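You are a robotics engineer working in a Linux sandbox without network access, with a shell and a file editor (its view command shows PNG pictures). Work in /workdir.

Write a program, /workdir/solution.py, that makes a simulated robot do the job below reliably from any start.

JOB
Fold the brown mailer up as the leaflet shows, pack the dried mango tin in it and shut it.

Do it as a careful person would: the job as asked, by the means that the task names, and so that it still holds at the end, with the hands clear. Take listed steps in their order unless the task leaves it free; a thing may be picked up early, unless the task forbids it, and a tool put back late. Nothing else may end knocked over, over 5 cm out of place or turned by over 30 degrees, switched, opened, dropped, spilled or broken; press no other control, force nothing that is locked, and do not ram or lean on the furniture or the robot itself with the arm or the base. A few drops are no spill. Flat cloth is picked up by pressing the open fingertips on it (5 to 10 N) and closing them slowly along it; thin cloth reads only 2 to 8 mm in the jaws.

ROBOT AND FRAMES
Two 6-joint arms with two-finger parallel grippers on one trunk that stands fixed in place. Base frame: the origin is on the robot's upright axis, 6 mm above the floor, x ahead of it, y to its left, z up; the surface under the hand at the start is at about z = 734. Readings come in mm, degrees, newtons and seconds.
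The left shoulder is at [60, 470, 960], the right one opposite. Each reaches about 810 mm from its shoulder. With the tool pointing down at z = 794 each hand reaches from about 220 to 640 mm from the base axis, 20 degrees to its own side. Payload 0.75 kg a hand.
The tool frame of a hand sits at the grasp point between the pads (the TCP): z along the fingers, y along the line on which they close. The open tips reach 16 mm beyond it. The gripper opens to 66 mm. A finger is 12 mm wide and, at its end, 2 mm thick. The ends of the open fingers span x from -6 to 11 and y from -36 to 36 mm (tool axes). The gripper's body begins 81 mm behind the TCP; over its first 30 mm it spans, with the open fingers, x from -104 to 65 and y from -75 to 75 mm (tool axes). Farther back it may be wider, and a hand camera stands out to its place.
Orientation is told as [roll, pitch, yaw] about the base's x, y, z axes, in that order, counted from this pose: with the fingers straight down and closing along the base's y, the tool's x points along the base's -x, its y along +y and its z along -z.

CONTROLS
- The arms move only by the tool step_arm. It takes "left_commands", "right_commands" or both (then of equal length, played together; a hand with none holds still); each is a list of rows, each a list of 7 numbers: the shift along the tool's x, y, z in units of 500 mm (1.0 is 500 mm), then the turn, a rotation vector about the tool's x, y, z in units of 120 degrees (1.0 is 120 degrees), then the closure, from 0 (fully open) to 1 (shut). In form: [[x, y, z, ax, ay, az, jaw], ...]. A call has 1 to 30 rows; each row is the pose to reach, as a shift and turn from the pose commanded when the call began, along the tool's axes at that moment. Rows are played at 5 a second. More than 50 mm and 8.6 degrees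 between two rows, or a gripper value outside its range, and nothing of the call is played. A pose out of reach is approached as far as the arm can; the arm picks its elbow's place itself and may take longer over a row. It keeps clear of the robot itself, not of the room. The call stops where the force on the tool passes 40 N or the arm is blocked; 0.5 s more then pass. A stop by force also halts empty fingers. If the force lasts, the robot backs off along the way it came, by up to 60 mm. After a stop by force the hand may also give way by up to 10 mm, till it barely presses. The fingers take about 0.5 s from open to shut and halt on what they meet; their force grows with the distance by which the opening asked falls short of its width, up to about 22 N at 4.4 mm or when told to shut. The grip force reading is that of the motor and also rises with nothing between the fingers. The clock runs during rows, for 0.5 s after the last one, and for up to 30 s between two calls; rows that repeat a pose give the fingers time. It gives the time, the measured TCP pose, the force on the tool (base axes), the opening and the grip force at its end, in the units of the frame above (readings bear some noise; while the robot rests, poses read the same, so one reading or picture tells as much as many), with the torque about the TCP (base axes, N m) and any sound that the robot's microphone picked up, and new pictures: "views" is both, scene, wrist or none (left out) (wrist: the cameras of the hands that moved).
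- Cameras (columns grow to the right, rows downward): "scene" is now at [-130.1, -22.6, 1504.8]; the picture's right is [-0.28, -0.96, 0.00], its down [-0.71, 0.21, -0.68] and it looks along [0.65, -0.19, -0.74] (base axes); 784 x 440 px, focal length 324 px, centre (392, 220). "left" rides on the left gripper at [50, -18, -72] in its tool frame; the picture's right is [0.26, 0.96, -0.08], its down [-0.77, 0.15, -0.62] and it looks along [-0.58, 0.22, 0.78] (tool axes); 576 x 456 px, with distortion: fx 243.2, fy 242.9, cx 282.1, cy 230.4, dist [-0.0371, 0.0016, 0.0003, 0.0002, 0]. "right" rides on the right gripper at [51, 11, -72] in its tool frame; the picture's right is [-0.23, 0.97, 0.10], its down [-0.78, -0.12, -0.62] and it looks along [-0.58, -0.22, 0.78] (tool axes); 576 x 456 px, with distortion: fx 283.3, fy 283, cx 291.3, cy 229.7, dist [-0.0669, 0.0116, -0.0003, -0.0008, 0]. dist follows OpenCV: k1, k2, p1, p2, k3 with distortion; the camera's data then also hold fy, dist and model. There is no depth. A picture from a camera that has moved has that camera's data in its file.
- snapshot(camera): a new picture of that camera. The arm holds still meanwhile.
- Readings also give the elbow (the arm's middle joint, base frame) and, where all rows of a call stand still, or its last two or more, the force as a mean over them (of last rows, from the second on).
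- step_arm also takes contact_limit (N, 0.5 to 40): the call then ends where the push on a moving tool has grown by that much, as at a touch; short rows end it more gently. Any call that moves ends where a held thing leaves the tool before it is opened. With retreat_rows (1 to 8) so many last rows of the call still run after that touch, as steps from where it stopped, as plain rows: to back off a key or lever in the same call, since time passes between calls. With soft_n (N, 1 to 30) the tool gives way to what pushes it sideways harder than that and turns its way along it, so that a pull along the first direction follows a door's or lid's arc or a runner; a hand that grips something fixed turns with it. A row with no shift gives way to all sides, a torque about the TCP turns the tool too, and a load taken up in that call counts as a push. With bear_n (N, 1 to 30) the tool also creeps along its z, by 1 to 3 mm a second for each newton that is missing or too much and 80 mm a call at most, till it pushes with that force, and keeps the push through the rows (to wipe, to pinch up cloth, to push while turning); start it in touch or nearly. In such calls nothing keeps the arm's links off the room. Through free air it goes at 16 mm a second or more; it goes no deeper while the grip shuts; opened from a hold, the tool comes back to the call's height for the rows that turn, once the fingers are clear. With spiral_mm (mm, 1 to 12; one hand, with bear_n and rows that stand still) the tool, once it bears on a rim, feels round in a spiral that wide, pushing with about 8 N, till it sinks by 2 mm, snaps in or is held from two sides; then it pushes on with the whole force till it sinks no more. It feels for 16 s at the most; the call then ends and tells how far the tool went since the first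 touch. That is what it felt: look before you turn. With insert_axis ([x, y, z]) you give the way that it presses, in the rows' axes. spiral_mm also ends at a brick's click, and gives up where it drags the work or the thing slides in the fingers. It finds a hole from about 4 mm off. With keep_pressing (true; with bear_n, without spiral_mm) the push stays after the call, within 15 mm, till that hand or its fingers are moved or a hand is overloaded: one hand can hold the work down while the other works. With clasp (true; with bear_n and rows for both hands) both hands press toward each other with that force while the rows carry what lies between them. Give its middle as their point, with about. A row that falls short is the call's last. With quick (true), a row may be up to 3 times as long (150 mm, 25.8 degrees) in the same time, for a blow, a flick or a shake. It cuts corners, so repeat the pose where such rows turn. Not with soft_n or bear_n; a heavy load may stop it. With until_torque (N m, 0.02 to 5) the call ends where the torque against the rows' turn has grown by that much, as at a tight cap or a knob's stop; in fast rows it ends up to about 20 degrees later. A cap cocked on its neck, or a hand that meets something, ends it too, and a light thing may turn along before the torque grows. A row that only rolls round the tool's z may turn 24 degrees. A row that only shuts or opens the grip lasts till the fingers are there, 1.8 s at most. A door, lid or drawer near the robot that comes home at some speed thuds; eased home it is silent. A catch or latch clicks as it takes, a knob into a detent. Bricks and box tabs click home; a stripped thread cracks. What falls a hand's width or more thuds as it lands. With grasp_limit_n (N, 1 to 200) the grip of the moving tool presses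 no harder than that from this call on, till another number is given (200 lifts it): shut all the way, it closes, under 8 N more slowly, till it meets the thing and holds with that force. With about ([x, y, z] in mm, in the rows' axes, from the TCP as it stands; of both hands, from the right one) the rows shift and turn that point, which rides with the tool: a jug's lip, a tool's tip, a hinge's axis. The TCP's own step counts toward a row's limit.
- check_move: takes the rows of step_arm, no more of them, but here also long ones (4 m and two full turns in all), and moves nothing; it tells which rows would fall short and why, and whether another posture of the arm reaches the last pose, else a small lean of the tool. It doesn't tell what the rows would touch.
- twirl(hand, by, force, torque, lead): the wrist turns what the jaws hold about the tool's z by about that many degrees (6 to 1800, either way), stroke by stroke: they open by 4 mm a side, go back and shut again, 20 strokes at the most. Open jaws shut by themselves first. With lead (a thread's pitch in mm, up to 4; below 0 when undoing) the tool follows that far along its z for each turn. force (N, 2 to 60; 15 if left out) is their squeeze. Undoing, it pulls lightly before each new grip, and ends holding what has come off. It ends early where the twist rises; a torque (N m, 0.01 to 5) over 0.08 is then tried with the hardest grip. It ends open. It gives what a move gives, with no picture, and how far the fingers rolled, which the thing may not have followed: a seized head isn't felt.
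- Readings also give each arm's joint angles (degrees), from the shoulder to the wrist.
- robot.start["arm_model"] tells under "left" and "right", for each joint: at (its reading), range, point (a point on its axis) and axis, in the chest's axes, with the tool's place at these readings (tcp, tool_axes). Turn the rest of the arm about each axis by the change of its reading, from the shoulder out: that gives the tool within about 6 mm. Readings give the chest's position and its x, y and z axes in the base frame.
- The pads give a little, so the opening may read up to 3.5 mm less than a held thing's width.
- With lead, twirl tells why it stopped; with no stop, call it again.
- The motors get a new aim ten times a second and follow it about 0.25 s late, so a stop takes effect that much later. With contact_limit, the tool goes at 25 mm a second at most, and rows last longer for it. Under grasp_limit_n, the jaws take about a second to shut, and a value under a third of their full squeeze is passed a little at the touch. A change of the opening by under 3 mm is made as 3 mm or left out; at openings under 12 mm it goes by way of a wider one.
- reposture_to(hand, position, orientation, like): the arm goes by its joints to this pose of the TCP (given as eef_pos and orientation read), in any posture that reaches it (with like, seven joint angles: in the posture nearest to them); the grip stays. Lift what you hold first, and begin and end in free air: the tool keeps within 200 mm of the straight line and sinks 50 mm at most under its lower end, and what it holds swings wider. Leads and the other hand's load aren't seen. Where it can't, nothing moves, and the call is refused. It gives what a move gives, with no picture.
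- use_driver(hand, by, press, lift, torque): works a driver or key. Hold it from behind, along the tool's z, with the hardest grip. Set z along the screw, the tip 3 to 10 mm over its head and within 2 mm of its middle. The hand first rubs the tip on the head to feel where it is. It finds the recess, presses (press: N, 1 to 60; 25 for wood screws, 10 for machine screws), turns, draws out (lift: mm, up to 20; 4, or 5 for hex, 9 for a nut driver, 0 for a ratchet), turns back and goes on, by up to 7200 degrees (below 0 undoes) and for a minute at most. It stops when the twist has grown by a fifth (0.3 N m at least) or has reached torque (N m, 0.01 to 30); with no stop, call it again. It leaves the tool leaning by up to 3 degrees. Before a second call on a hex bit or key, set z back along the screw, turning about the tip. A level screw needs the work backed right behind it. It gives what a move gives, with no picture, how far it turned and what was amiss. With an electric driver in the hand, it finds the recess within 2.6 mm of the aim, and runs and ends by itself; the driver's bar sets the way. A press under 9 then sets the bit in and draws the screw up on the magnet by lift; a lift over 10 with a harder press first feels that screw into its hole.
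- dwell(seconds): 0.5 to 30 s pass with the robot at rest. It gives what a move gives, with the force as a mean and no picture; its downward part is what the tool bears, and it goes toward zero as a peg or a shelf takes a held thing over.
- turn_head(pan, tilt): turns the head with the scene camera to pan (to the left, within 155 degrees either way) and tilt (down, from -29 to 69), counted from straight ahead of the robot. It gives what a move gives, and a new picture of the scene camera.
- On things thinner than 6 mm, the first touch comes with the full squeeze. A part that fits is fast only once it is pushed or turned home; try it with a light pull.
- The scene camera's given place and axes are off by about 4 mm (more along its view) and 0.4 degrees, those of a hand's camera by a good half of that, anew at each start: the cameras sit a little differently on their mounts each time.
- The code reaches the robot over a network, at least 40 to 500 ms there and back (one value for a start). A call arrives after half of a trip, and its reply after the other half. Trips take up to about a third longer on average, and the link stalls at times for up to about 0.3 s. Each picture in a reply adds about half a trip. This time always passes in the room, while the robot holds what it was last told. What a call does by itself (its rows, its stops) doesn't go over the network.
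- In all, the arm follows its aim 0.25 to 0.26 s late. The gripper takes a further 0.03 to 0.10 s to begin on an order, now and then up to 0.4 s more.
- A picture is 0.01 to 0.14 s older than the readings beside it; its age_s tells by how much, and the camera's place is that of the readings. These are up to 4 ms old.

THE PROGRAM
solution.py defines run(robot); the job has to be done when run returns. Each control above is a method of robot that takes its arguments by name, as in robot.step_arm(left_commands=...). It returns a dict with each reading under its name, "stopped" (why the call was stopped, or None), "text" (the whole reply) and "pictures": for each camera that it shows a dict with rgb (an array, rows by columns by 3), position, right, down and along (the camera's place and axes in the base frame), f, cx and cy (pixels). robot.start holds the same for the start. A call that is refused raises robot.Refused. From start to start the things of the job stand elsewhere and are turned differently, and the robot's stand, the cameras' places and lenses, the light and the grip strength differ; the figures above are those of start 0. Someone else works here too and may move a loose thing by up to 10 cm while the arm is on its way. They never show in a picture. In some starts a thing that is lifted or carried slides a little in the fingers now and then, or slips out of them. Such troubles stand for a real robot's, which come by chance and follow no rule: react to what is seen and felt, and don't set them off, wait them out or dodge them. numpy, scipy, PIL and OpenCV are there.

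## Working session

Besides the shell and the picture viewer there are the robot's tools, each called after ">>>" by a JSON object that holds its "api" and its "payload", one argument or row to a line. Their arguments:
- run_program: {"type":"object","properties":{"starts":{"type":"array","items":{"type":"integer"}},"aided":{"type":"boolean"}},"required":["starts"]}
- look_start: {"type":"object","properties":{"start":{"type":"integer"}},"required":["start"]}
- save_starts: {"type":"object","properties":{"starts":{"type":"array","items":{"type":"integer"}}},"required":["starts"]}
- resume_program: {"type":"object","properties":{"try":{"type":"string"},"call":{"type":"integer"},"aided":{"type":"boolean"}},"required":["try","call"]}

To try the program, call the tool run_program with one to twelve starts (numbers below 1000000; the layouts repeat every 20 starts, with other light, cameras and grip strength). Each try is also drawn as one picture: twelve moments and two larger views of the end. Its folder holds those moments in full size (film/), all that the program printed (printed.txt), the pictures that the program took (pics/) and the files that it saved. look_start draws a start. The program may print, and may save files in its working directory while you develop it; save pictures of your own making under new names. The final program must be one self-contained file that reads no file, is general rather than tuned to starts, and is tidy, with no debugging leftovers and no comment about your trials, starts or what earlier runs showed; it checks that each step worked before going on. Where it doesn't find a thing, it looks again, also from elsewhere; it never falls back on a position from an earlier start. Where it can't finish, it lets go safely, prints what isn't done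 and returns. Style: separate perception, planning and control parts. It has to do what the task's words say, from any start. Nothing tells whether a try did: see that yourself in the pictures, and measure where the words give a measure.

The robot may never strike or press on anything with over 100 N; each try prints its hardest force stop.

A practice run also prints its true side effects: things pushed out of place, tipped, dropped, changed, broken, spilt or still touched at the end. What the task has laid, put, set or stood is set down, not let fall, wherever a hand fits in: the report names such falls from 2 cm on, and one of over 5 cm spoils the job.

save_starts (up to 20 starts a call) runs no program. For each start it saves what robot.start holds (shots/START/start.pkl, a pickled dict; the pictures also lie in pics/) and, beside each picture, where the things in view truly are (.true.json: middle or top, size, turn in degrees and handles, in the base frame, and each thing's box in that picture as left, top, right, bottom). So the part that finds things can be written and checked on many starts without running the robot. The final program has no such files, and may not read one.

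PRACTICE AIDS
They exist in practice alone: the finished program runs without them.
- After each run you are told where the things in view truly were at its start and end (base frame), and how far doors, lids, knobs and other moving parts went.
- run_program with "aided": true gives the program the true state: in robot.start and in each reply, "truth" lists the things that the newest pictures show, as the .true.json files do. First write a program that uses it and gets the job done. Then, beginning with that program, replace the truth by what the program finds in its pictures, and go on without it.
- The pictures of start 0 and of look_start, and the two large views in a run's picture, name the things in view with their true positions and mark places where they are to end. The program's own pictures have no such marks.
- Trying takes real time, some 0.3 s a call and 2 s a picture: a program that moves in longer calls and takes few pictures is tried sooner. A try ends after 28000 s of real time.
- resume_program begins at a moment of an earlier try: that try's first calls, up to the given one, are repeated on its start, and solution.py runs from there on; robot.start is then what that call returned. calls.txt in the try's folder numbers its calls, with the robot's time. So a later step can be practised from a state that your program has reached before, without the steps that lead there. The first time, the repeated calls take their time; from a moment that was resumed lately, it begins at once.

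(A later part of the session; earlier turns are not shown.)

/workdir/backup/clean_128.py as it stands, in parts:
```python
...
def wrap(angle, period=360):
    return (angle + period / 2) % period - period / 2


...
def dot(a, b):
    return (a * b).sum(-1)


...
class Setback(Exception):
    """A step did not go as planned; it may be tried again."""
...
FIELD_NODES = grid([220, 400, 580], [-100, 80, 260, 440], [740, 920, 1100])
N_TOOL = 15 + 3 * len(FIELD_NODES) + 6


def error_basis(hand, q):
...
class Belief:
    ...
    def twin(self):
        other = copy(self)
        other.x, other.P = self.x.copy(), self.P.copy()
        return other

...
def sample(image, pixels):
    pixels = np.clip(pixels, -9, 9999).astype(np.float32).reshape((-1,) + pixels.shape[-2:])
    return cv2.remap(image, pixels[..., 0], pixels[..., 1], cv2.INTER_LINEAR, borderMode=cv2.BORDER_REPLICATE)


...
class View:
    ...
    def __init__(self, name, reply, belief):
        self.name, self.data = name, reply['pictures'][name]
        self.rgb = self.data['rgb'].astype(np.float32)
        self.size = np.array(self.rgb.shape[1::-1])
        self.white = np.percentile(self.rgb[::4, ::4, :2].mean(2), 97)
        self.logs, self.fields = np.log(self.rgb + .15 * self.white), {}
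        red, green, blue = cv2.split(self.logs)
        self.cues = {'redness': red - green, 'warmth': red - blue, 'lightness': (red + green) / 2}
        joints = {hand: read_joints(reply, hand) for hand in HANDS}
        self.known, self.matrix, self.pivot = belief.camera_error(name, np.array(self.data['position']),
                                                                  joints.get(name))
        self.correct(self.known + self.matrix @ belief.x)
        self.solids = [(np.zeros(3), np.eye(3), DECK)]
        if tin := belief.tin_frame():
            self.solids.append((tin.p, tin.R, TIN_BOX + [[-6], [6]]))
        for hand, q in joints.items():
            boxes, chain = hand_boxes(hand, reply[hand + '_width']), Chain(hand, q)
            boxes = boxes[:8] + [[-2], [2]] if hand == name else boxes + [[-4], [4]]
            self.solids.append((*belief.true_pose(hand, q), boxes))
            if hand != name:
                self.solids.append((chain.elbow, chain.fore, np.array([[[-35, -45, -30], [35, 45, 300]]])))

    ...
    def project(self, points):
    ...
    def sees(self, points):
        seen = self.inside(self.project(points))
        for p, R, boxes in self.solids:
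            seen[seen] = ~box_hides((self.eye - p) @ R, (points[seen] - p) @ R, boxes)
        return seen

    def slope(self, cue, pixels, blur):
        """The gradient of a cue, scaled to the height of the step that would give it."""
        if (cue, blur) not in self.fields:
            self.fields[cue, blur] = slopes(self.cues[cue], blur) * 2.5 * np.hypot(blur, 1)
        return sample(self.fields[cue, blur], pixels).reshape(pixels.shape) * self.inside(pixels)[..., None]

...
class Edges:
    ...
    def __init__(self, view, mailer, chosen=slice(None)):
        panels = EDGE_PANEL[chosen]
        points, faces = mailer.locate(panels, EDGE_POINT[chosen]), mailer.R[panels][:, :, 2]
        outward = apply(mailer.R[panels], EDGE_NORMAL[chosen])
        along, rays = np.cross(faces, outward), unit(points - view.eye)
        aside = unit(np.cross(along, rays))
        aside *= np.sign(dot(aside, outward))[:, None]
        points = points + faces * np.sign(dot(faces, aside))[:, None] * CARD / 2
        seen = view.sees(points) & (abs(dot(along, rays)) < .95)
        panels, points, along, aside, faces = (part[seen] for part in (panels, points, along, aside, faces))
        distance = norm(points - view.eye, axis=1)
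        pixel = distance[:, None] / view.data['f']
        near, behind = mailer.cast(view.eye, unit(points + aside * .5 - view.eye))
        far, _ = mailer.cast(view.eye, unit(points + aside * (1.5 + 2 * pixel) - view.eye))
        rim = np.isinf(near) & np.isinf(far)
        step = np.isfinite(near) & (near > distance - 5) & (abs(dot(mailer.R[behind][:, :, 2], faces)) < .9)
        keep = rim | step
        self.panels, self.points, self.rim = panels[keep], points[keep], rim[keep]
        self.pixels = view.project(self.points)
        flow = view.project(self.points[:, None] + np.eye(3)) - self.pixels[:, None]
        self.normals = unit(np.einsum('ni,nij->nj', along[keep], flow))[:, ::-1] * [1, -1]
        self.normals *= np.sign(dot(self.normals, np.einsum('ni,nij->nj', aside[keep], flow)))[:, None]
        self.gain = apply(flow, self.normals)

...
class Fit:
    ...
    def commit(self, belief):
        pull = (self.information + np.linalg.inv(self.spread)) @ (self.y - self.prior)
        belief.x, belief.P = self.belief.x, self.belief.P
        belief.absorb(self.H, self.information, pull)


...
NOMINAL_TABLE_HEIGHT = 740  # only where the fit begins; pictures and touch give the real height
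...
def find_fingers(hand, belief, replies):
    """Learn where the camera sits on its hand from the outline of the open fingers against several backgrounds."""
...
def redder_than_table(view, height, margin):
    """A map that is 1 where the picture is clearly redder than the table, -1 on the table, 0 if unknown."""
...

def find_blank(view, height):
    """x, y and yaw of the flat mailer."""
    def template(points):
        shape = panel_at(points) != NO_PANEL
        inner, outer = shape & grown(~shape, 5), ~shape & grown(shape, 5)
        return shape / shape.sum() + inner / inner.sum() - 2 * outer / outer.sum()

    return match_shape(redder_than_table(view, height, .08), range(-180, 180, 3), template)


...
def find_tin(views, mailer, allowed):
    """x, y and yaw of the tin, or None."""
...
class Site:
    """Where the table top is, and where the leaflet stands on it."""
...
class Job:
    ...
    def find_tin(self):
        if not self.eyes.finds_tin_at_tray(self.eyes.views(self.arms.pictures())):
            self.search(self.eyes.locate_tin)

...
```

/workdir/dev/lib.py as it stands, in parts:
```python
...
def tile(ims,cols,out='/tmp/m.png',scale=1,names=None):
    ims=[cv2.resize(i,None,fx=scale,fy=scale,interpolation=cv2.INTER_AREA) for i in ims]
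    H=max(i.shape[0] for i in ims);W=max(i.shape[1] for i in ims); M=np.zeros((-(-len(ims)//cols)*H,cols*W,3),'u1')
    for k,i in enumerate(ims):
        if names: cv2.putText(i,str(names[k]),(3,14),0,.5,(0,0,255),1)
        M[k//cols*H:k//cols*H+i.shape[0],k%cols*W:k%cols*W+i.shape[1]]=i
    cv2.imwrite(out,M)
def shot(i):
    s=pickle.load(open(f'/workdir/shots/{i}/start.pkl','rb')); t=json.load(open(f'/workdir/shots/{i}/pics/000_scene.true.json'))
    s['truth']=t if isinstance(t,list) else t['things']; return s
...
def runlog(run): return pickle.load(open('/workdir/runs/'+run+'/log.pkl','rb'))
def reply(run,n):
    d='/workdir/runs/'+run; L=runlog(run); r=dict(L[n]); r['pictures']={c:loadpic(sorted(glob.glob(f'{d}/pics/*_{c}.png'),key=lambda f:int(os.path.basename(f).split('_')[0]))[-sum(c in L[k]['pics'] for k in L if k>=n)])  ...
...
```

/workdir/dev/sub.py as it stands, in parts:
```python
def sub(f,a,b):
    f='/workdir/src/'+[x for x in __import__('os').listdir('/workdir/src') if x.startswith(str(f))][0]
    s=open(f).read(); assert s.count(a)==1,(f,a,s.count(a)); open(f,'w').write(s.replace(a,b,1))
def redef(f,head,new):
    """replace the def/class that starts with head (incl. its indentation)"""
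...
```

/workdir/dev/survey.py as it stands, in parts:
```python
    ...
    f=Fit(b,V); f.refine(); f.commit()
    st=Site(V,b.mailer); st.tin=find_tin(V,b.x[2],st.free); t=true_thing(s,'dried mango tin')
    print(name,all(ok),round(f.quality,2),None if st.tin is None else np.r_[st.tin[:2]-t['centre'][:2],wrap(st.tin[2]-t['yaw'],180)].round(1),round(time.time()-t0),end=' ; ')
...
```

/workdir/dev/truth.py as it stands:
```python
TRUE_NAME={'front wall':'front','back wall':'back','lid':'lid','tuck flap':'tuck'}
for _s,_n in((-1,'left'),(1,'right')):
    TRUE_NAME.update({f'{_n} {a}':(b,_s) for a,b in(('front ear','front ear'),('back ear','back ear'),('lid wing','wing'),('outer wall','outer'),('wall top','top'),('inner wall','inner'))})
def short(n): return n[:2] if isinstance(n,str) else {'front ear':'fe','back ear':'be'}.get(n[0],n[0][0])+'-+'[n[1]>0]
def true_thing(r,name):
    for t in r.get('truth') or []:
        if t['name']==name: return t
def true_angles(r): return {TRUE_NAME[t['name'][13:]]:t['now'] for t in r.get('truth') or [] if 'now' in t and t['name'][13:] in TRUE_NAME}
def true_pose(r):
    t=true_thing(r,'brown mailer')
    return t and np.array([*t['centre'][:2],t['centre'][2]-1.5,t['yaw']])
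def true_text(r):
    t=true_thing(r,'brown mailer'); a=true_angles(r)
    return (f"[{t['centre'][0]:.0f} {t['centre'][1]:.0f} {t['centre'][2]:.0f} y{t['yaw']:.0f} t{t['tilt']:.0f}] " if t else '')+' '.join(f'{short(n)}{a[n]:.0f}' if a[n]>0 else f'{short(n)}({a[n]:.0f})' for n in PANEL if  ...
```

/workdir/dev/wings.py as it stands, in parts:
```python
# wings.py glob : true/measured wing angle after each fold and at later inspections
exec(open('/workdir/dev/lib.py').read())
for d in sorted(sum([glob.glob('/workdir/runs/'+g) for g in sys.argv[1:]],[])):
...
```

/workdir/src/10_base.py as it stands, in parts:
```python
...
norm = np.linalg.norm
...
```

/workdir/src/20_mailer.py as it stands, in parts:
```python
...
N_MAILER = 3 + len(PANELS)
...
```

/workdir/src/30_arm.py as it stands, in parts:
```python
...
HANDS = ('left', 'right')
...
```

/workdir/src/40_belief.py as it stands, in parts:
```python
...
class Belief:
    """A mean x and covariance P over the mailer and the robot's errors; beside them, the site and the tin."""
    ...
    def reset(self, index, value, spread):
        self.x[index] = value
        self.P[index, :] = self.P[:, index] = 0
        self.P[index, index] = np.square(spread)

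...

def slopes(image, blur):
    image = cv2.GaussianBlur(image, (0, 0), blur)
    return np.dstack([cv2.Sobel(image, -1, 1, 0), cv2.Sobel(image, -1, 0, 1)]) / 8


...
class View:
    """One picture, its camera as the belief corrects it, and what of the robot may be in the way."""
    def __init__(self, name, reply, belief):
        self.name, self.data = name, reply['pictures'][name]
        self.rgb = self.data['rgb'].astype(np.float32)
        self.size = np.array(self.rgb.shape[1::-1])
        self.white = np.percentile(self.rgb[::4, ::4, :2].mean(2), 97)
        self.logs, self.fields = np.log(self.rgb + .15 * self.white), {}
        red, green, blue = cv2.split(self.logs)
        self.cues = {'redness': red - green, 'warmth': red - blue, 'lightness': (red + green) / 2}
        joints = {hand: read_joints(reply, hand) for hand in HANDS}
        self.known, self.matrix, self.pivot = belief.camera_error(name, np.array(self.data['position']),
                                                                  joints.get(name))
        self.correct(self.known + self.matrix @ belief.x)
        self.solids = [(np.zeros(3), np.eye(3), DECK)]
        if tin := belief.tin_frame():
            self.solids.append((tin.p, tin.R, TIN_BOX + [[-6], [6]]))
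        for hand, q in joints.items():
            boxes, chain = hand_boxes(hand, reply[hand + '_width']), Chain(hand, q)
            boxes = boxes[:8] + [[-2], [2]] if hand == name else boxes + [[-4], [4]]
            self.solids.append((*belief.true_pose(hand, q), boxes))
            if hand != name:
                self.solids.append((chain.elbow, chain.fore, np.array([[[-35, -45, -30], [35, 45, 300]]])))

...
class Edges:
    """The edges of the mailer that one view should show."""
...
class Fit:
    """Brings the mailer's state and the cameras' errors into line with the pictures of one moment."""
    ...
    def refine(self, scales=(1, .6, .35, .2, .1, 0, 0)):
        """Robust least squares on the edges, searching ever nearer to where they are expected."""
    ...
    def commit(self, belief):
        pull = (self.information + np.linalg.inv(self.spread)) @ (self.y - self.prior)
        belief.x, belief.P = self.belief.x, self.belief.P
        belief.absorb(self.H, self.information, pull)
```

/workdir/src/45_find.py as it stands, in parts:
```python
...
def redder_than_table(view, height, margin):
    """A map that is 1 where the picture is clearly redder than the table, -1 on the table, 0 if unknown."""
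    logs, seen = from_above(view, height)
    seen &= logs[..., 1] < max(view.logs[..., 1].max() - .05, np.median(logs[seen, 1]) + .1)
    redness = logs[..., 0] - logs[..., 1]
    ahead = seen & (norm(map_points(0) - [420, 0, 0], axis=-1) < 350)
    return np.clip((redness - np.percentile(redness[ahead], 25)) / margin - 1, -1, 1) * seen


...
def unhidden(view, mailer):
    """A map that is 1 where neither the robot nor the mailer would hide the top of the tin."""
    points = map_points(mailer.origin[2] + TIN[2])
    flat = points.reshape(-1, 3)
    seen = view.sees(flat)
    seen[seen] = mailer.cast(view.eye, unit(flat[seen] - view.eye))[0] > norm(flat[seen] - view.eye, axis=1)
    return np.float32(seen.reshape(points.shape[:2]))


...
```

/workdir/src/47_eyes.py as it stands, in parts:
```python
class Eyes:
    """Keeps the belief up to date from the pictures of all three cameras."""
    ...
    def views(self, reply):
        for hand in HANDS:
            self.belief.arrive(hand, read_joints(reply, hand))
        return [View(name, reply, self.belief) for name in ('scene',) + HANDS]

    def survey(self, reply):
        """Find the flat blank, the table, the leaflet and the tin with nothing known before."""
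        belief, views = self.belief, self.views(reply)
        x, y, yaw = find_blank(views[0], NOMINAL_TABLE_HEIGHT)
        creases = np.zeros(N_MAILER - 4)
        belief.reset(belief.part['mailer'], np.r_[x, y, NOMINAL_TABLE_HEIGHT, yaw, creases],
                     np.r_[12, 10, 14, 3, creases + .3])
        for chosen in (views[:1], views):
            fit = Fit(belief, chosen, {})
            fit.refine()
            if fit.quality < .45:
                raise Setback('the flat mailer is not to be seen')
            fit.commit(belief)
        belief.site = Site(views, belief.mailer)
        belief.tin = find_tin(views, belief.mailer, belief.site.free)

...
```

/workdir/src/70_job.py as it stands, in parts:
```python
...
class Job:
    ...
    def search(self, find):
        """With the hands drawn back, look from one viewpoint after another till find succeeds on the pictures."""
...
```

```bash
cd /workdir && cat > dev/glare.py <<'E'
exec(open('/workdir/dev/lib.py').read())
_init=View.__init__
def use(f):
    def init(self,name,reply,belief):
        _init(self,name,reply,belief); f(self)
    View.__init__=init
def base(v): pass
def stretch(knee,c):
    def f(v):
        L=np.log(v.rgb+.15*v.white+c*np.maximum(v.rgb-knee,0)**2)
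        v.cues['redness']=L[...,0]-L[...,1]
    return f
VAR={'base':base,'s200/.03':stretch(200,.03),'s200/.06':stretch(200,.06),'s170/.03':stretch(170,.03),'s150/.04':stretch(150,.04)}
cases=[(i,shot(i)) for i in (54,63,43,81,92,83,18,87,3,11,22,42,78,36,82,6,98,14,61,0,32,67,90,49,64)]+[(1019,reply('129_start1019',n)) for n in (0,5,12)]
for i,s in cases:
    p=true_pose(s); line=f'{i:5d} '
    for name,f in VAR.items():
        use(f); b=Belief(); views=Eyes(b).views(s); cr=np.zeros(N_MAILER-4)
        b.reset(b.part['mailer'],np.r_[p+[3,-3,0,1],cr],np.r_[12,10,14,3,cr+.3])
        for ch in (views[:1],views):
            ft=Fit(b,ch,{}); ft.refine(); ft.commit(b); line+=f'{ft.quality:.2f} '
        line+=f'e{norm((b.x[:3]-p[:3])[:2]):4.1f} | '
    print(line,flush=True)
E
python3 dev/glare.py
```

```text
   54 0.04 0.39 e 9.2 | 0.08 0.46 e 1.8 | 0.12 0.42 e 4.1 | 0.09 0.43 e 0.6 | 0.08 0.35 e 1.0 | 
   63 0.82 0.89 e 2.9 | 0.84 0.88 e 4.5 | 0.79 0.84 e 3.5 | 0.79 0.83 e 4.1 | 0.75 0.81 e 3.5 | 
   43 0.86 0.88 e 6.5 | 0.87 0.88 e 4.9 | 0.76 0.81 e 5.0 | 0.77 0.83 e 7.6 | 0.64 0.74 e 8.9 | 
   81 0.75 0.76 e 2.3 | 0.77 0.76 e 2.3 | 0.68 0.73 e 3.3 | 0.68 0.71 e 3.8 | 0.64 0.65 e 3.5 | 
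   92 0.87 0.87 e 1.1 | 0.80 0.79 e 1.3 | 0.67 0.71 e 2.5 | 0.71 0.76 e 2.3 | 0.60 0.67 e 3.1 | 
   83 0.87 0.86 e 7.1 | 0.83 0.83 e 8.0 | 0.80 0.82 e 7.9 | 0.75 0.80 e 7.5 | 0.58 0.70 e 7.7 | 
   18 0.86 0.89 e 4.3 | 0.83 0.87 e 3.6 | 0.78 0.84 e 2.4 | 0.74 0.82 e 2.4 | 0.57 0.72 e 2.0 | 
   87 0.89 0.90 e 6.7 | 0.86 0.87 e 8.4 | 0.85 0.83 e 8.7 | 0.81 0.82 e 8.4 | 0.67 0.73 e 7.1 | 
    3 0.88 0.91 e 4.6 | 0.88 0.91 e 1.7 | 0.86 0.90 e 2.1 | 0.83 0.89 e 5.7 | 0.72 0.80 e 7.1 | 
   11 0.85 0.77 e 3.1 | 0.81 0.83 e 2.3 | 0.68 0.74 e 2.4 | 0.70 0.76 e 0.6 | 0.60 0.68 e 1.0 | 
   22 0.85 0.89 e 1.5 | 0.83 0.87 e 1.7 | 0.80 0.84 e 1.4 | 0.79 0.82 e 0.7 | 0.62 0.68 e 3.0 | 
   42 0.90 0.88 e 4.2 | 0.73 0.81 e 0.4 | 0.64 0.75 e 3.0 | 0.55 0.73 e 3.6 | 0.48 0.66 e 4.9 | 
   78 0.85 0.68 e 1.5 | 0.82 0.70 e 2.1 | 0.78 0.66 e 1.3 | 0.73 0.65 e 0.7 | 0.61 0.60 e 2.4 | 
   36 0.89 0.90 e 4.1 | 0.87 0.86 e 2.1 | 0.81 0.78 e 5.6 | 0.78 0.80 e 2.8 | 0.64 0.73 e 1.2 | 
   82 0.87 0.89 e 3.3 | 0.85 0.91 e 2.6 | 0.84 0.89 e 2.7 | 0.82 0.87 e 1.9 | 0.71 0.77 e 1.8 | 
    6 0.89 0.89 e 2.2 | 0.88 0.89 e 2.0 | 0.87 0.88 e 1.9 | 0.83 0.86 e 3.6 | 0.64 0.77 e 1.6 | 
   98 0.89 0.91 e 3.4 | 0.88 0.91 e 4.2 | 0.87 0.90 e 4.8 | 0.85 0.89 e 4.0 | 0.75 0.81 e 4.7 | 
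   14 0.89 0.90 e 3.1 | 0.88 0.89 e 2.3 | 0.84 0.87 e 2.4 | 0.76 0.81 e 5.6 | 0.60 0.67 e 3.1 | 
   61 0.79 0.82 e 2.8 | 0.78 0.82 e 2.1 | 0.78 0.81 e 1.1 | 0.68 0.78 e 0.9 | 0.52 0.67 e 1.1 | 
    0 0.89 0.93 e 4.5 | 0.86 0.91 e 4.1 | 0.82 0.89 e 4.8 | 0.70 0.81 e 4.6 | 0.63 0.74 e 1.8 | 
   32 0.91 0.87 e 4.7 | 0.90 0.89 e 5.8 | 0.89 0.88 e 5.4 | 0.85 0.84 e 6.2 | 0.79 0.80 e 7.6 | 
   67 0.88 0.91 e 4.4 | 0.88 0.89 e 6.1 | 0.87 0.87 e 5.1 | 0.83 0.83 e 4.4 | 0.68 0.70 e 2.5 | 
   90 0.89 0.90 e 1.7 | 0.89 0.90 e 2.2 | 0.89 0.90 e 2.2 | 0.86 0.87 e 2.0 | 0.76 0.83 e 3.0 | 
   49 0.87 0.91 e 3.5 | 0.86 0.90 e 2.6 | 0.86 0.88 e 2.2 | 0.83 0.87 e 2.7 | 0.71 0.73 e 2.7 | 
   64 0.86 0.86 e 5.4 | 0.83 0.86 e 7.2 | 0.74 0.79 e 5.7 | 0.67 0.76 e 6.2 | 0.57 0.66 e 2.7 | 
 1019 0.59 0.62 e 1.9 | 0.66 0.70 e 2.0 | 0.63 0.69 e 0.9 | 0.62 0.68 e 1.6 | 0.54 0.62 e 4.1 | 
 1019 0.58 0.62 e 2.2 | 0.67 0.56 e 1.1 | 0.61 0.52 e 1.9 | 0.62 0.53 e 3.1 | 0.51 0.48 e 4.3 | 
 1019 0.64 0.47 e 3.3 | 0.67 0.53 e 2.1 | 0.62 0.51 e 1.6 | 0.63 0.52 e 0.2 | 0.56 0.47 e 1.5 | 
```

```bash
cd /workdir && cat > /tmp/a.py <<'E'
exec(open('/workdir/dev/lib.py').read())
ims=[]
for i in (54,63,78):
    s=shot(i)
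    for c in ('scene',)+HANDS:
        a=s['pictures'][c]['rgb'][...,::-1]; ims.append((a[:,104:680] if c=='scene' else a[::-1,::-1]).copy())
tile(ims,3,scale=.85)
E
python3 /tmp/a.py
```

```text
(no output)
```

View /tmp/m.png

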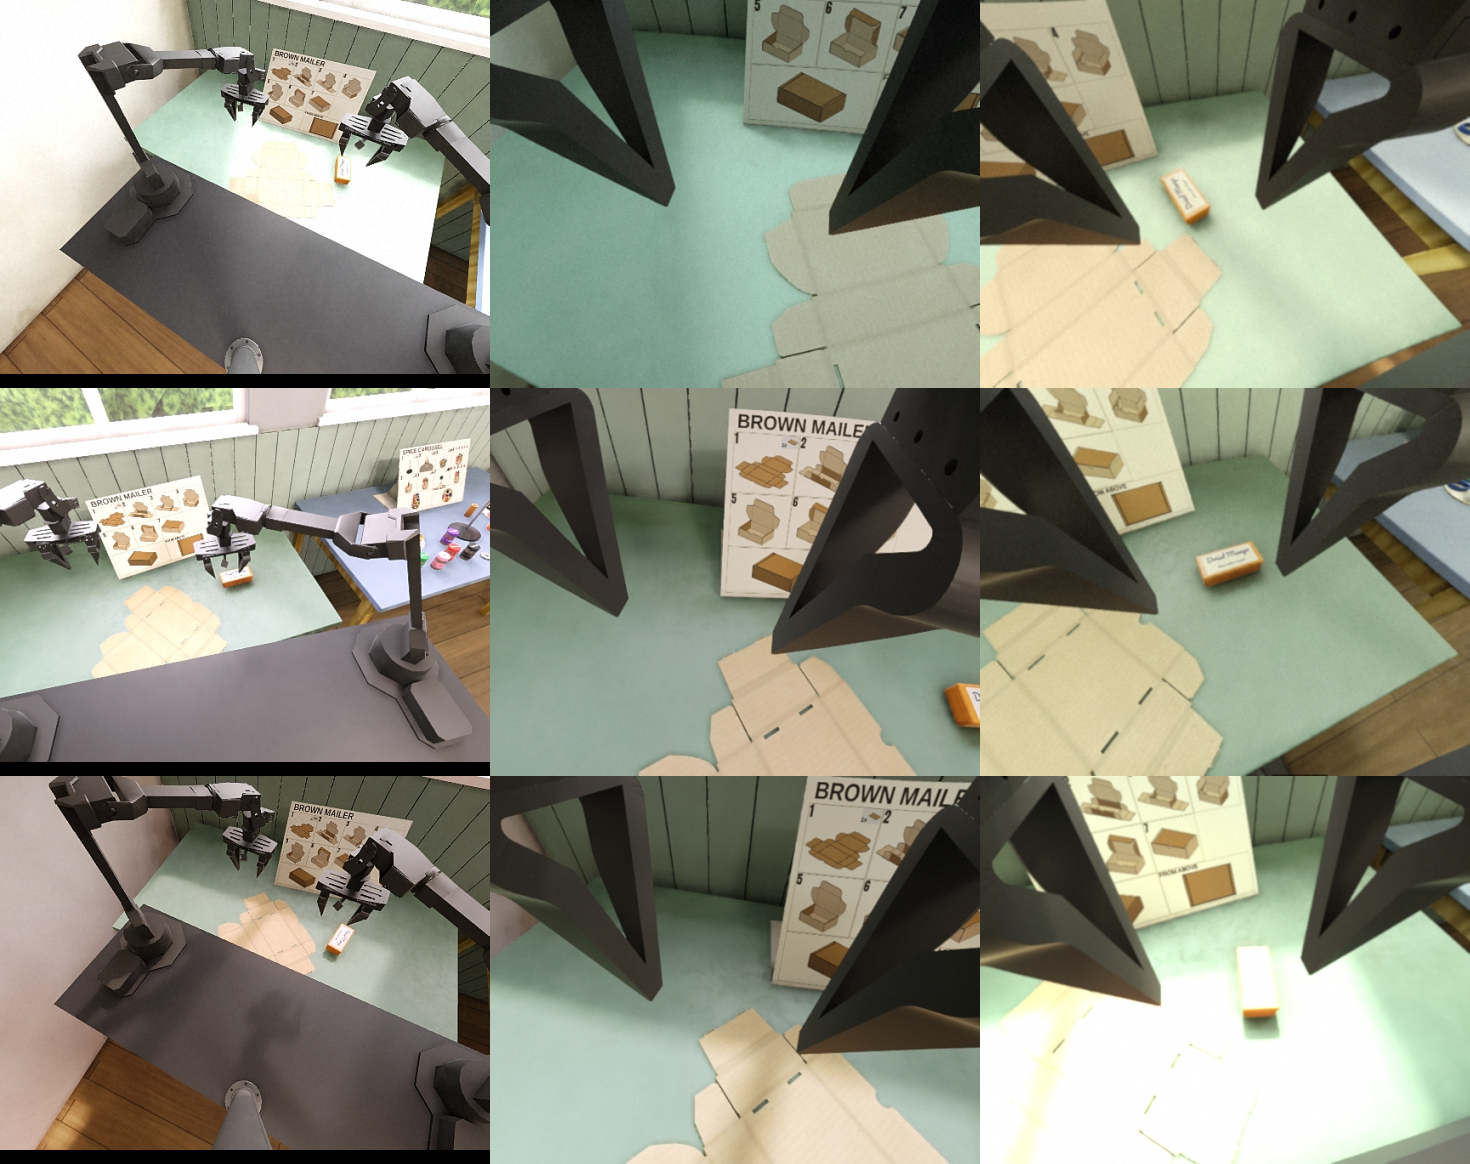

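```bash
cd /workdir && diff <(cat src/*.py) backup/clean_128.py && echo same && cat dev/sub.py && cat > /tmp/e.py <<'E'
exec(open('/workdir/dev/sub.py').read())
sub('40',"""        red, green, blue = cv2.split(self.logs)
""","""        self.glare = np.float32(cv2.blur(self.rgb[..., :2].min(2), (7, 7)) > GLARE)
        red, green, blue = cv2.split(self.logs)
""")
sub('40',"""N_TOOL = 15 + 3 * len(FIELD_NODES) + 6
""","""N_TOOL = 15 + 3 * len(FIELD_NODES) + 6
GLARE = 243
""")
sub('40',"""        seen = view.sees(points) & (abs(dot(along, rays)) < .95)
""","""        seen = view.sees(points) & ~view.dazzled(points) & (abs(dot(along, rays)) < .95)
""")
sub('40',"""    def slope(self, cue""","""    def dazzled(self, points):
        return sample(self.glare, self.project(points))[0] > .5

    def slope(self, cue""")
sub('45',"def find_blank(view, height):","def find_blank(view, height, margin):")
sub('45',"redder_than_table(view, height, .08), range","redder_than_table(view, height, margin), range")
redef('47','    def survey','''    def fit_blank(self, reply, camera, margin):
        """Find the blank in one camera's picture, as redder than the table by a margin, and fit it to all three."""
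        belief, views = self.belief.twin(), self.views(reply)
        x, y, yaw = find_blank(views[camera], NOMINAL_TABLE_HEIGHT, margin)
        creases, spread = np.zeros(N_MAILER - 4), 25 if camera else 11
        belief.reset(belief.part['mailer'], np.r_[x, y, NOMINAL_TABLE_HEIGHT, yaw, creases],
                     np.r_[spread, spread, 14, spread / 4, creases + .3])
        for chosen in (views[camera:camera + 1], views):
            fit = Fit(belief, chosen, {})
            fit.refine()
            fit.commit(belief)
        return fit

    def survey(self, reply):
        """Find the flat blank, the table, the leaflet and the tin with nothing known before.
        Sunlight makes the card paler and may dazzle a camera, so each camera and margin gets a chance."""
        belief, fits = self.belief, []
        for camera, margin in product(range(3), (.08, .04)):
            fits.append(self.fit_blank(reply, camera, margin))
            if fits[-1].quality > .7:
                break
        fit = max(fits, key=lambda fit: fit.quality)
        if fit.quality < .45:
            raise Setback('the flat mailer is not to be seen')
        fit.commit(belief)
        belief.site = Site(fit.views, belief.mailer)
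        belief.tin = find_tin(fit.views, belief.mailer, belief.site.free)
''')
sub('40',"belief.x, belief.P = self.belief.x, self.belief.P","belief.x, belief.P = self.belief.x.copy(), self.belief.P.copy()")
E
python3 /tmp/e.py && sed -n 1,50p src/47_eyes.py && cat > dev/glare.py <<'E'
exec(open('/workdir/dev/lib.py').read())
_fb=Eyes.fit_blank; Q=[]
def fb(self,r,c,m):
    f=_fb(self,r,c,m); p=true_pose(r); Q.append(f"{f.quality:.2f}{'' if norm(f.y[:2]-p[:2])<15 and abs(wrap(f.y[3]-p[3]))<4 else 'X'}"); return f
Eyes.fit_blank=fb
for a in sys.argv[1:]:
    s=reply(a.split(':')[0],int(a.split(':')[1])) if ':' in a else shot(int(a))
    b=Belief(); Q.clear(); p=true_pose(s); t=true_thing(s,'dried mango tin'); t0=time.time()
    if p is None: continue
    for h in HANDS: find_fingers(h,b,[s])
    try:
        Eyes(b).survey(s); print(a,*Q,(b.x[:3]-p[:3]).round(),'tin',None if b.tin is None or not t else (b.tin[:2]-t['centre'][:2]).round(),f'{time.time()-t0:.0f}s',flush=True)
    except Setback as e: print(a,*Q,'FAILED')
E
python3 dev/glare.py 54 63 78 43 81 92 11 36 129_start1019:{0,5,8,12,16}
```

```text
same
def sub(f,a,b):
    f='/workdir/src/'+[x for x in __import__('os').listdir('/workdir/src') if x.startswith(str(f))][0]
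    s=open(f).read(); assert s.count(a)==1,(f,a,s.count(a)); open(f,'w').write(s.replace(a,b,1))
def redef(f,head,new):
    """replace the def/class that starts with head (incl. its indentation)"""
    import re
    f='/workdir/src/'+[x for x in __import__('os').listdir('/workdir/src') if x.startswith(str(f))][0]
    L=open(f).read().split('\n'); I=[i for i,l in enumerate(L) if l.startswith(head)]; assert len(I)==1,(head,I); i=I[0]
    ind=len(head)-len(head.lstrip()); j=i+1
    while j<len(L) and (not L[j].strip() or len(L[j])-len(L[j].lstrip())>ind): j+=1
    while not L[j-1].strip(): j-=1
    if not new:
        while j<len(L) and not L[j].strip(): j+=1
    open(f,'w').write('\n'.join(L[:i]+(new.strip('\n').split('\n') if new else [])+L[j:]))


class Eyes:
    """Keeps the belief up to date from the pictures of all three cameras."""

    def __init__(self, belief):
        self.belief = belief

    def views(self, reply):
        for hand in HANDS:
            self.belief.arrive(hand, read_joints(reply, hand))
        return [View(name, reply, self.belief) for name in ('scene',) + HANDS]

    def fit_blank(self, reply, camera, margin):
        """Find the blank in one camera's picture, as redder than the table by a margin, and fit it to all three."""
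        belief, views = self.belief.twin(), self.views(reply)
        x, y, yaw = find_blank(views[camera], NOMINAL_TABLE_HEIGHT, margin)
        creases, spread = np.zeros(N_MAILER - 4), 25 if camera else 11
        belief.reset(belief.part['mailer'], np.r_[x, y, NOMINAL_TABLE_HEIGHT, yaw, creases],
                     np.r_[spread, spread, 14, spread / 4, creases + .3])
        for chosen in (views[camera:camera + 1], views):
            fit = Fit(belief, chosen, {})
            fit.refine()
            fit.commit(belief)
        return fit

    def survey(self, reply):
        """Find the flat blank, the table, the leaflet and the tin with nothing known before.
        Sunlight makes the card paler and may dazzle a camera, so each camera and margin gets a chance."""
        belief, fits = self.belief, []
        for camera, margin in product(range(3), (.08, .04)):
            fits.append(self.fit_blank(reply, camera, margin))
            if fits[-1].quality > .7:
                break
        fit = max(fits, key=lambda fit: fit.quality)
        if fit.quality < .45:
            raise Setback('the flat mailer is not to be seen')
        fit.commit(belief)
        belief.site = Site(fit.views, belief.mailer)
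        belief.tin = find_tin(fit.views, belief.mailer, belief.site.free)

    def finds_tin_at_tray(self, views):
        mailer = self.belief.mailer
        self.belief.tin_at_tray = find_tin_at_tray(views, mailer) if mailer['outer', 1] > 80 else None
        return self.belief.tin_at_tray is not None

    def locate_tin(self, reply):
        """Find the tin at the tray, or else on the table."""
        belief = self.belief
        belief.tin = None
54 0.13X 0.12X 0.11X 0.08X 0.14X 0.14X FAILED
63 0.88 [3. 0. 1.] tin [ 4. -2.] 3s
78 0.89 [-2.  3.  1.] tin None 2s
43 0.87 [ 1. -7. -3.] tin [-2. -8.] 3s
81 0.77 [-0. -2.  5.] tin [ 0. -1.] 3s
92 0.87 [-0.  2. -1.] tin [-2.  3.] 3s
11 0.81 [-1.  0.  0.] tin [1. 1.] 3s
36 0.91 [-2.  6. -0.] tin [-2.  6.] 2s
129_start1019:0 0.12X 0.63 0.15X 0.63 0.08X 0.13X [-1.  1. -0.] tin [-2.  1.] 6s
129_start1019:5 0.15X 0.61 0.09X 0.16X 0.50 0.61 [ 0. -3.  1.] tin [-1. -1.] 6s
129_start1019:8 0.13X 0.67 0.17X 0.22X 0.67 0.66 [ 0. -4. -0.] tin [-2. -2.] 6s
129_start1019:12 0.10X 0.52 0.23X 0.14X 0.54 0.51 [-0. -3.  1.] tin [-0. -2.] 6s
129_start1019:16 0.08X 0.69 0.15X 0.15X 0.13X 0.15X [-1. -2.  1.] tin [-2. -1.] 6s
```

```bash
cd /workdir && cat > /tmp/e.py <<'E'
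exec(open('/workdir/dev/sub.py').read())
sub('47',"belief, views = self.belief.twin(), self.views(reply)","views, belief = self.views(reply), self.belief.twin()")
sub('45','''    """A map that is 1 where neither the robot nor the mailer would hide the top of the tin."""''','''    """A map that is 1 where neither the robot, the mailer nor glare would hide the top of the tin."""''')
sub('45',"    seen = view.sees(flat)\n","    seen = view.sees(flat) & ~view.dazzled(flat)\n")
sub('40',"""        return sample(self.glare, self.project(points))[0] > .5
""","""        column, row = np.int32(np.clip(self.project(points), 0, self.size - 1)).T
        return self.glare[row, column]
""")
sub('40',"np.float32(cv2.blur(self.rgb[..., :2].min(2), (7, 7)) > GLARE)","cv2.blur(self.rgb.min(2), (7, 7)) > GLARE")
sub('40',"self.rgb = self.data['rgb'].astype(np.float32)","self.rgb = unclipped(self.data['rgb'])")
sub('40',"def slopes(image","""def unclipped(rgb):
    \"\"\"Red is the first colour of sunlit card to be clipped; make it up from the other two.\"\"\"
    red, green, blue = cv2.split(np.float32(rgb))
    return np.dstack([np.maximum(red, (red > 250) * (2 * green - blue)), green, blue])


def slopes(image""")
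sub('45',"""    seen &= logs[..., 1] < max(view.logs[..., 1].max() - .05, np.median(logs[seen, 1]) + .1)
""","""    seen &= logs[..., 2] < max(view.logs[..., 2].max() - .05, np.median(logs[seen, 2]) + .1)
""")
E
python3 /tmp/e.py; python3 dev/glare.py 54 63 78 43 81 92 11 36 42 129_start1019:{0,5,8,12,16}
```

```text
54 0.09X 0.13X 0.11X 0.09X 0.78 [ 2.  1. -4.] tin [5. 4.] 5s
63 0.89 [ 1.  1. -3.] tin [ 2. -2.] 3s
78 0.88 [-2.  2.  2.] tin [2. 3.] 2s
43 0.87 [ 1. -3. -5.] tin [ 0. -6.] 3s
81 0.78 [ 1. -1.  3.] tin [1. 0.] 3s
92 0.86 [ 2.  4. -1.] tin [0. 4.] 3s
11 0.88 [-0. -0.  0.] tin [1. 0.] 3s
36 0.90 [-3.  5. -1.] tin [-1.  4.] 2s
42 0.90 [ 0.  1. -0.] tin [2. 2.] 3s
129_start1019:0 0.09X 0.63 0.15X 0.63 0.08X 0.63 [-2. -0. -0.] tin [-2.  0.] 6s
129_start1019:5 0.13X 0.63 0.06X 0.16X 0.63 0.63 [ 0. -4.  0.] tin [-1. -2.] 6s
129_start1019:8 0.14X 0.70 [ 0. -5. -0.] tin [-1. -2.] 4s
129_start1019:12 0.10X 0.53 0.23X 0.11X 0.55 0.54 [-1. -2.  1.] tin [-2. -1.] 6s
129_start1019:16 0.09X 0.69 0.15X 0.15X 0.13X 0.13X [-1. -3.  0.] tin [-2. -2.] 6s
```

```bash
cd /workdir && cat > /tmp/a.py <<'E'
exec(open('/workdir/dev/lib.py').read())
ims=[]
for s in (reply('129_start1019',12),shot(54)):
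    b=Belief()
    for h in HANDS: find_fingers(h,b,[s])
    e=Eyes(b); e.survey(s)
    for v in e.views(s):
        E=Edges(v,b.mailer); st=E.search(v,2+norm(E.gain,axis=1))[1][:,0]
        im=v.data['rgb'][...,::-1].copy()
        for p,q in zip(E.pixels,st): cv2.circle(im,tuple(np.int32(p+.5)),1,(0,160,0) if q>.3 else (0,0,255),-1)
        ims.append((im[:,104:680] if v.name=='scene' else im[::-1,::-1]).copy()); print(v.name,len(st),(st>.3).mean())
tile(ims,3,scale=.9)
E
python3 /tmp/a.py
```

```text
scene 260 0.7115384615384616
left 130 0.2923076923076923
right 216 0.7129629629629629
scene 90 0.8333333333333334
left 97 0.9484536082474226
right 80 0.9
```

View /tmp/m.png

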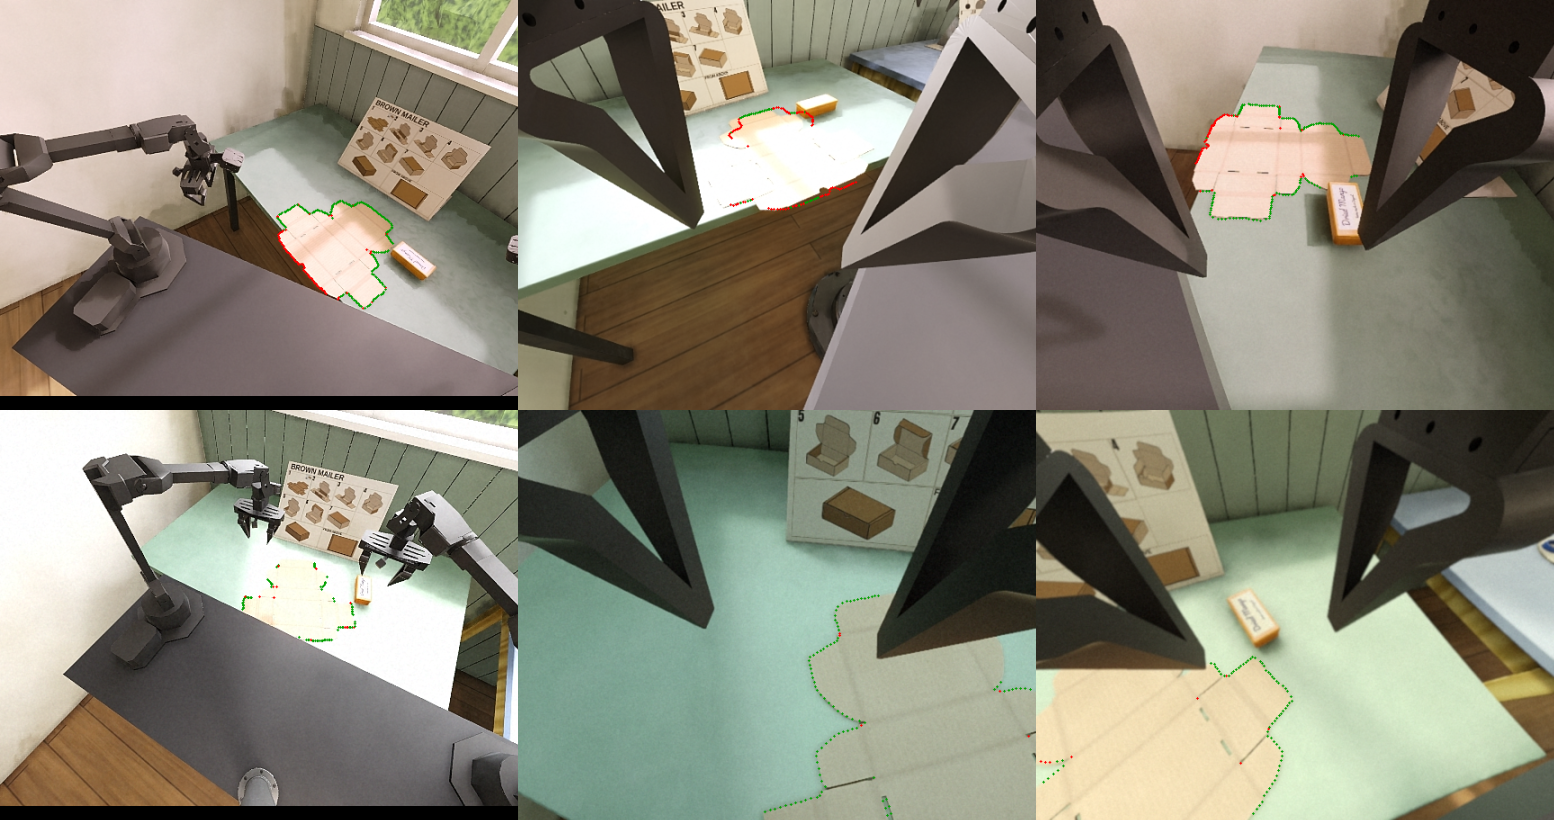

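```bash
cd /workdir && cat dev/wings.py; grep -n "STEP\|=>" runs/129_start1014/printed.txt | tail -22; cat > /tmp/a.py <<'E'
exec(open('/workdir/dev/lib.py').read())
L=runlog('129_start1014')
for n in range(195,240):
    if L[n].get('truth'): print(n,true_text(L[n]))
E
python3 /tmp/a.py
```

```text
# wings.py glob : true/measured wing angle after each fold and at later inspections
exec(open('/workdir/dev/lib.py').read())
for d in sorted(sum([glob.glob('/workdir/runs/'+g) for g in sys.argv[1:]],[])):
    if not os.path.exists(d+'/log.pkl'): continue
    L=pickle.load(open(d+'/log.pkl','rb')); S=[(int(l.split()[1][1:]),' '.join(l.split()[3:])) for l in open(d+'/printed.txt') if l.startswith('STEP #')]
    o=[]
    for side,nm in((-1,'left'),(1,'right')):
        I=[i for i,(n,s) in enumerate(S) if s==f'fold the {nm} wing']
        if not I: continue
        ns=sorted({n for n,s in S[I[0]+1:] if n>S[I[0]][0]}); t=[true_angles(L[n]).get(('wing',side)) for n in ns]
        m=[L[n]['state'][0]['x'][crease(('wing',side))] for n in ns]
        t=[round(x) for x in t if x is not None and x>20]
        o.append(f"{'x%d '%len(I) if len(I)>1 else ''}T{'/'.join(map(str,dict.fromkeys(t)))} m{min(x for x in m if x>20):.0f}-{max(m):.0f}")
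    print(d[-4:].lstrip('art'),*o,end=' | ')
55:  => [418 -14 732 y-84 t0] li(-14) tu52 fe-90 o-90 t-81 i-98 fe+89 be+84 
56:STEP #154 499s press the left side home
59:  => [418 -15 732 y-84 t0] li(-14) tu52 fe-90 o-90 t-93 i-86 fe+89 be+84 
60:STEP #160 523s get the right side off the table
63:  => [417 -15 732 y-84 t0] fr90 li(-14) tu52 o-90 t-93 i-86 fe+89 be+84 o+18 
64:STEP #172 555s roll the right side over
70:  => [420 -10 732 y-84 t0] fr90 li(-14) tu52 o-90 t-92 i-88 fe+90 be+90 o+90 t+81 i+98 WRONG t+91
71:STEP #188 610s press the right side home
74:  => [420 -10 732 y-84 t0] fr90 li(-14) tu52 o-90 t-92 i-88 fe+90 be+90 o+90 t+93 i+86 
75:STEP #194 644s fold the left wing
79:  => [420 -9 732 y-84 t0] fr90 li(-15) tu52 w-87 o-90 t-92 i-88 fe+90 be+90 o+90 t+93 i+86 
80:STEP #208 684s fold the right wing
84:  => [422 -11 732 y-84 t0] li(-15) tu52 be-90 w-86 o-90 t-92 i-88 fe+90 be+90 w+84 o+90 t+93 i+86 
85:STEP #222 724s pack the tin
86:STEP #222 724s make room to pack the tin
89:  => [394 0 732 y-89 t0] tu52 fe-90 be-90 w-86 o-90 t-92 i-88 fe+90 be+90 w+84 o+90 t+93 i+86 
92:  => [397 3 732 y-90 t0] tu52 fe-90 be-90 w-86 o-90 t-92 i-88 fe+90 be+90 w+84 o+90 t+93 i+86 
93:STEP #244 782s find the tin
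95:  => [397 3 732 y-90 t0] tu52 fe-90 be-90 w-86 o-90 t-92 i-88 fe+90 be+90 w+84 o+90 t+93 i+86 
96:STEP #247 787s shut the lid
100:  => fr89 ba91 li92 tu88 w-89 o-90 t-92 i-88 w+89 o+90 t+93 i+86 
102:STEP END []
195 [420 -10 732 y-84 t0] ba90 li(-14) tu52 o-90 t-92 i-88 fe+90 be+90 o+90 t+93 i+86
196 [420 -10 732 y-84 t0] fr90 ba90 li(-14) o-90 t-92 i-88 fe+90 be+90 o+90 t+93 i+86
197 [420 -10 732 y-84 t0] fr90 ba90 li(-14) tu52 o-90 t-92 be+90 t+93 i+86
198 [422 -7 732 y-84 t0] fr90 ba90 li(-13) tu52 o-90 t-92 be+90 t+93 i+86
199 [421 -8 732 y-84 t0] fr90 ba90 li(-13) tu52 o-90 t-92 be+90 t+93 i+86
200 [420 -9 732 y-84 t0] fr90 ba90 li(-15) tu52 o-90 t-92 be+90 t+93 i+86
201 [420 -9 732 y-84 t0] fr90 ba90 li(-15) tu52 o-90 t-92 be+90 o+90 t+93 i+86
202 [420 -9 732 y-84 t0] fr90 ba89 li(-19) tu52 w-126 o-90 t-92 be+90 o+90 t+93 i+86
203 [420 -9 732 y-84 t0] fr90 ba88 li(-25) tu52 w-167 o-90 t-92 be+90 o+90 t+93 i+86
204 [420 -9 732 y-84 t0] fr90 ba89 li(-15) tu52 w-87 o-90 t-92 be+90 o+90 t+93 i+86
205 [420 -9 732 y-84 t0] fr90 ba89 li(-15) tu52 w-87 o-90 t-92 be+90 o+90 t+93 i+86
206 [420 -9 732 y-84 t0] fr90 ba89 li(-15) tu52 w-87 o-90 t-92 be+90 o+90 t+93 i+86
207 [420 -9 732 y-84 t0] fr90 ba89 li(-15) tu52 w-87 o-90 t-92 be+90 o+90 t+93 i+86
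208 [420 -9 732 y-84 t0] fr90 li(-15) tu52 w-87 o-90 t-92 i-88 fe+90 be+90 o+90 t+93 i+86
209 [420 -9 732 y-84 t0] ba89 li(-15) tu52 w-87 o-90 t-92 i-88 fe+90 be+90 o+90 t+93 i+86
210 [420 -9 732 y-84 t0] fr90 ba89 li(-15) w-87 o-90 t-92 i-88 fe+90 be+90 o+90 t+93 i+86
211 [420 -9 732 y-84 t0] fr90 ba89 li(-15) tu52 be-90 w-87 t-92 i-88 o+90 t+93 i+86
212 [424 -13 732 y-84 t0] fr90 ba89 li(-15) tu52 be-90 w-86 t-92 i-88 o+90 t+93 i+86
213 [423 -13 732 y-84 t0] fr90 ba89 li(-15) tu52 be-90 w-86 t-92 i-88 o+90 t+93 i+86
214 [422 -11 732 y-84 t0] fr90 ba89 li(-15) tu52 be-90 w-86 t-92 i-88 o+90 t+93 i+86
215 [422 -11 732 y-84 t0] fr90 ba89 li(-15) tu52 be-90 w-86 t-92 i-88 o+90 t+93 i+86
216 [421 -11 732 y-84 t0] fr90 ba88 li(-19) tu52 be-90 w-86 t-92 i-88 w+131 o+90 t+93 i+86
217 [421 -11 732 y-84 t0] fr90 ba88 li(-26) tu52 be-90 w-86 t-92 i-88 w+163 o+90 t+93 i+86
218 [421 -11 732 y-84 t0] fr90 ba89 li(-15) tu52 be-90 w-86 t-92 i-88 w+84 o+90 t+93 i+86
219 [421 -11 732 y-84 t0] fr90 ba89 li(-15) tu52 be-90 w-86 t-92 i-88 w+84 o+90 t+93 i+86
220 [422 -11 732 y-84 t0] fr90 ba89 li(-15) tu52 be-90 w-86 t-92 i-88 w+84 o+90 t+93 i+86
221 [422 -11 732 y-84 t0] fr90 ba89 li(-15) tu52 be-90 w-86 t-92 i-88 w+84 o+90 t+93 i+86
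222 [422 -11 732 y-84 t0] li(-15) tu52 be-90 w-86 o-90 t-92 i-88 fe+90 be+90 w+84 o+90 t+93 i+86
223 [422 -11 732 y-84 t0] fr90 ba89 li(-15) tu52 be-90 w-86 o-90 t-92 i-88 fe+90 o+90 t+93 i+86
224 [422 -11 732 y-84 t0] fr90 ba89 li(-15) tu52 fe-90 w-86 o-90 t-92 i-88 w+84 o+90 t+93 i+86
225 [421 -11 732 y-84 t0] fr90 ba89 li(-15) tu52 fe-90 w-86 o-90 t-92 i-88 w+84 o+90 t+93 i+86
226 [394 0 732 y-89 t0] fr90 ba89 li(-15) tu52 fe-90 w-86 o-90 t-92 i-88 w+84 o+90 t+93 i+86
227 [394 0 732 y-89 t0] fr90 ba89 li(-15) tu52 fe-90 w-86 o-90 t-92 i-88 w+84 o+90 t+93 i+86
228 [394 0 732 y-89 t0] fr90 ba89 li(-15) tu52 fe-90 w-86 o-90 t-92 i-88 w+84 o+90 t+93 i+86
229 [394 0 732 y-89 t0] tu52 fe-90 be-90 w-86 o-90 t-92 i-88 fe+90 be+90 w+84 o+90 t+93 i+86
230 [394 0 732 y-89 t0] fr90 ba89 li(-15) tu52 fe-90 be-90 w-86 o-90 t-92 i-88 be+90 w+84 t+93
231 [394 0 732 y-89 t0] fr90 ba89 li(-15) tu52 w-86 o-90 t-92 i-88 fe+90 be+90 w+84 t+93 i+86
232 [394 0 732 y-89 t0] fr90 ba89 li(-15) tu52 w-86 o-90 t-92 i-88 fe+90 be+90 w+84 t+93 i+86
233 [394 0 732 y-89 t0] fr90 ba89 li(-15) tu52 w-86 o-90 t-92 i-88 fe+90 be+90 w+84 t+93 i+86
234 [394 0 732 y-89 t0] fr90 ba89 li(-15) tu52 w-86 o-90 t-92 i-88 fe+90 be+90 w+84 t+93 i+86
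235 [394 0 732 y-89 t0] fr90 ba89 li(-15) tu52 w-86 o-90 t-92 i-88 fe+90 be+90 w+84 t+93 i+86
236 [394 0 732 y-89 t0] fr90 ba89 li(-15) tu52 w-86 o-90 t-92 i-88 fe+90 be+90 w+84 t+93 i+86
237 [394 0 732 y-89 t0] fr90 ba89 li(-15) tu52 w-86 o-90 t-92 i-88 fe+90 be+90 w+84 t+93 i+86
238 [394 0 732 y-89 t0] fr90 ba89 li(-15) tu52 w-86 o-90 t-92 i-88 fe+90 be+90 w+84 t+93 i+86
239 [394 0 732 y-89 t0] fr90 ba89 li(-15) tu52 w-86 o-90 t-92 i-88 be+90 w+84 o+90 t+93 i+86
```

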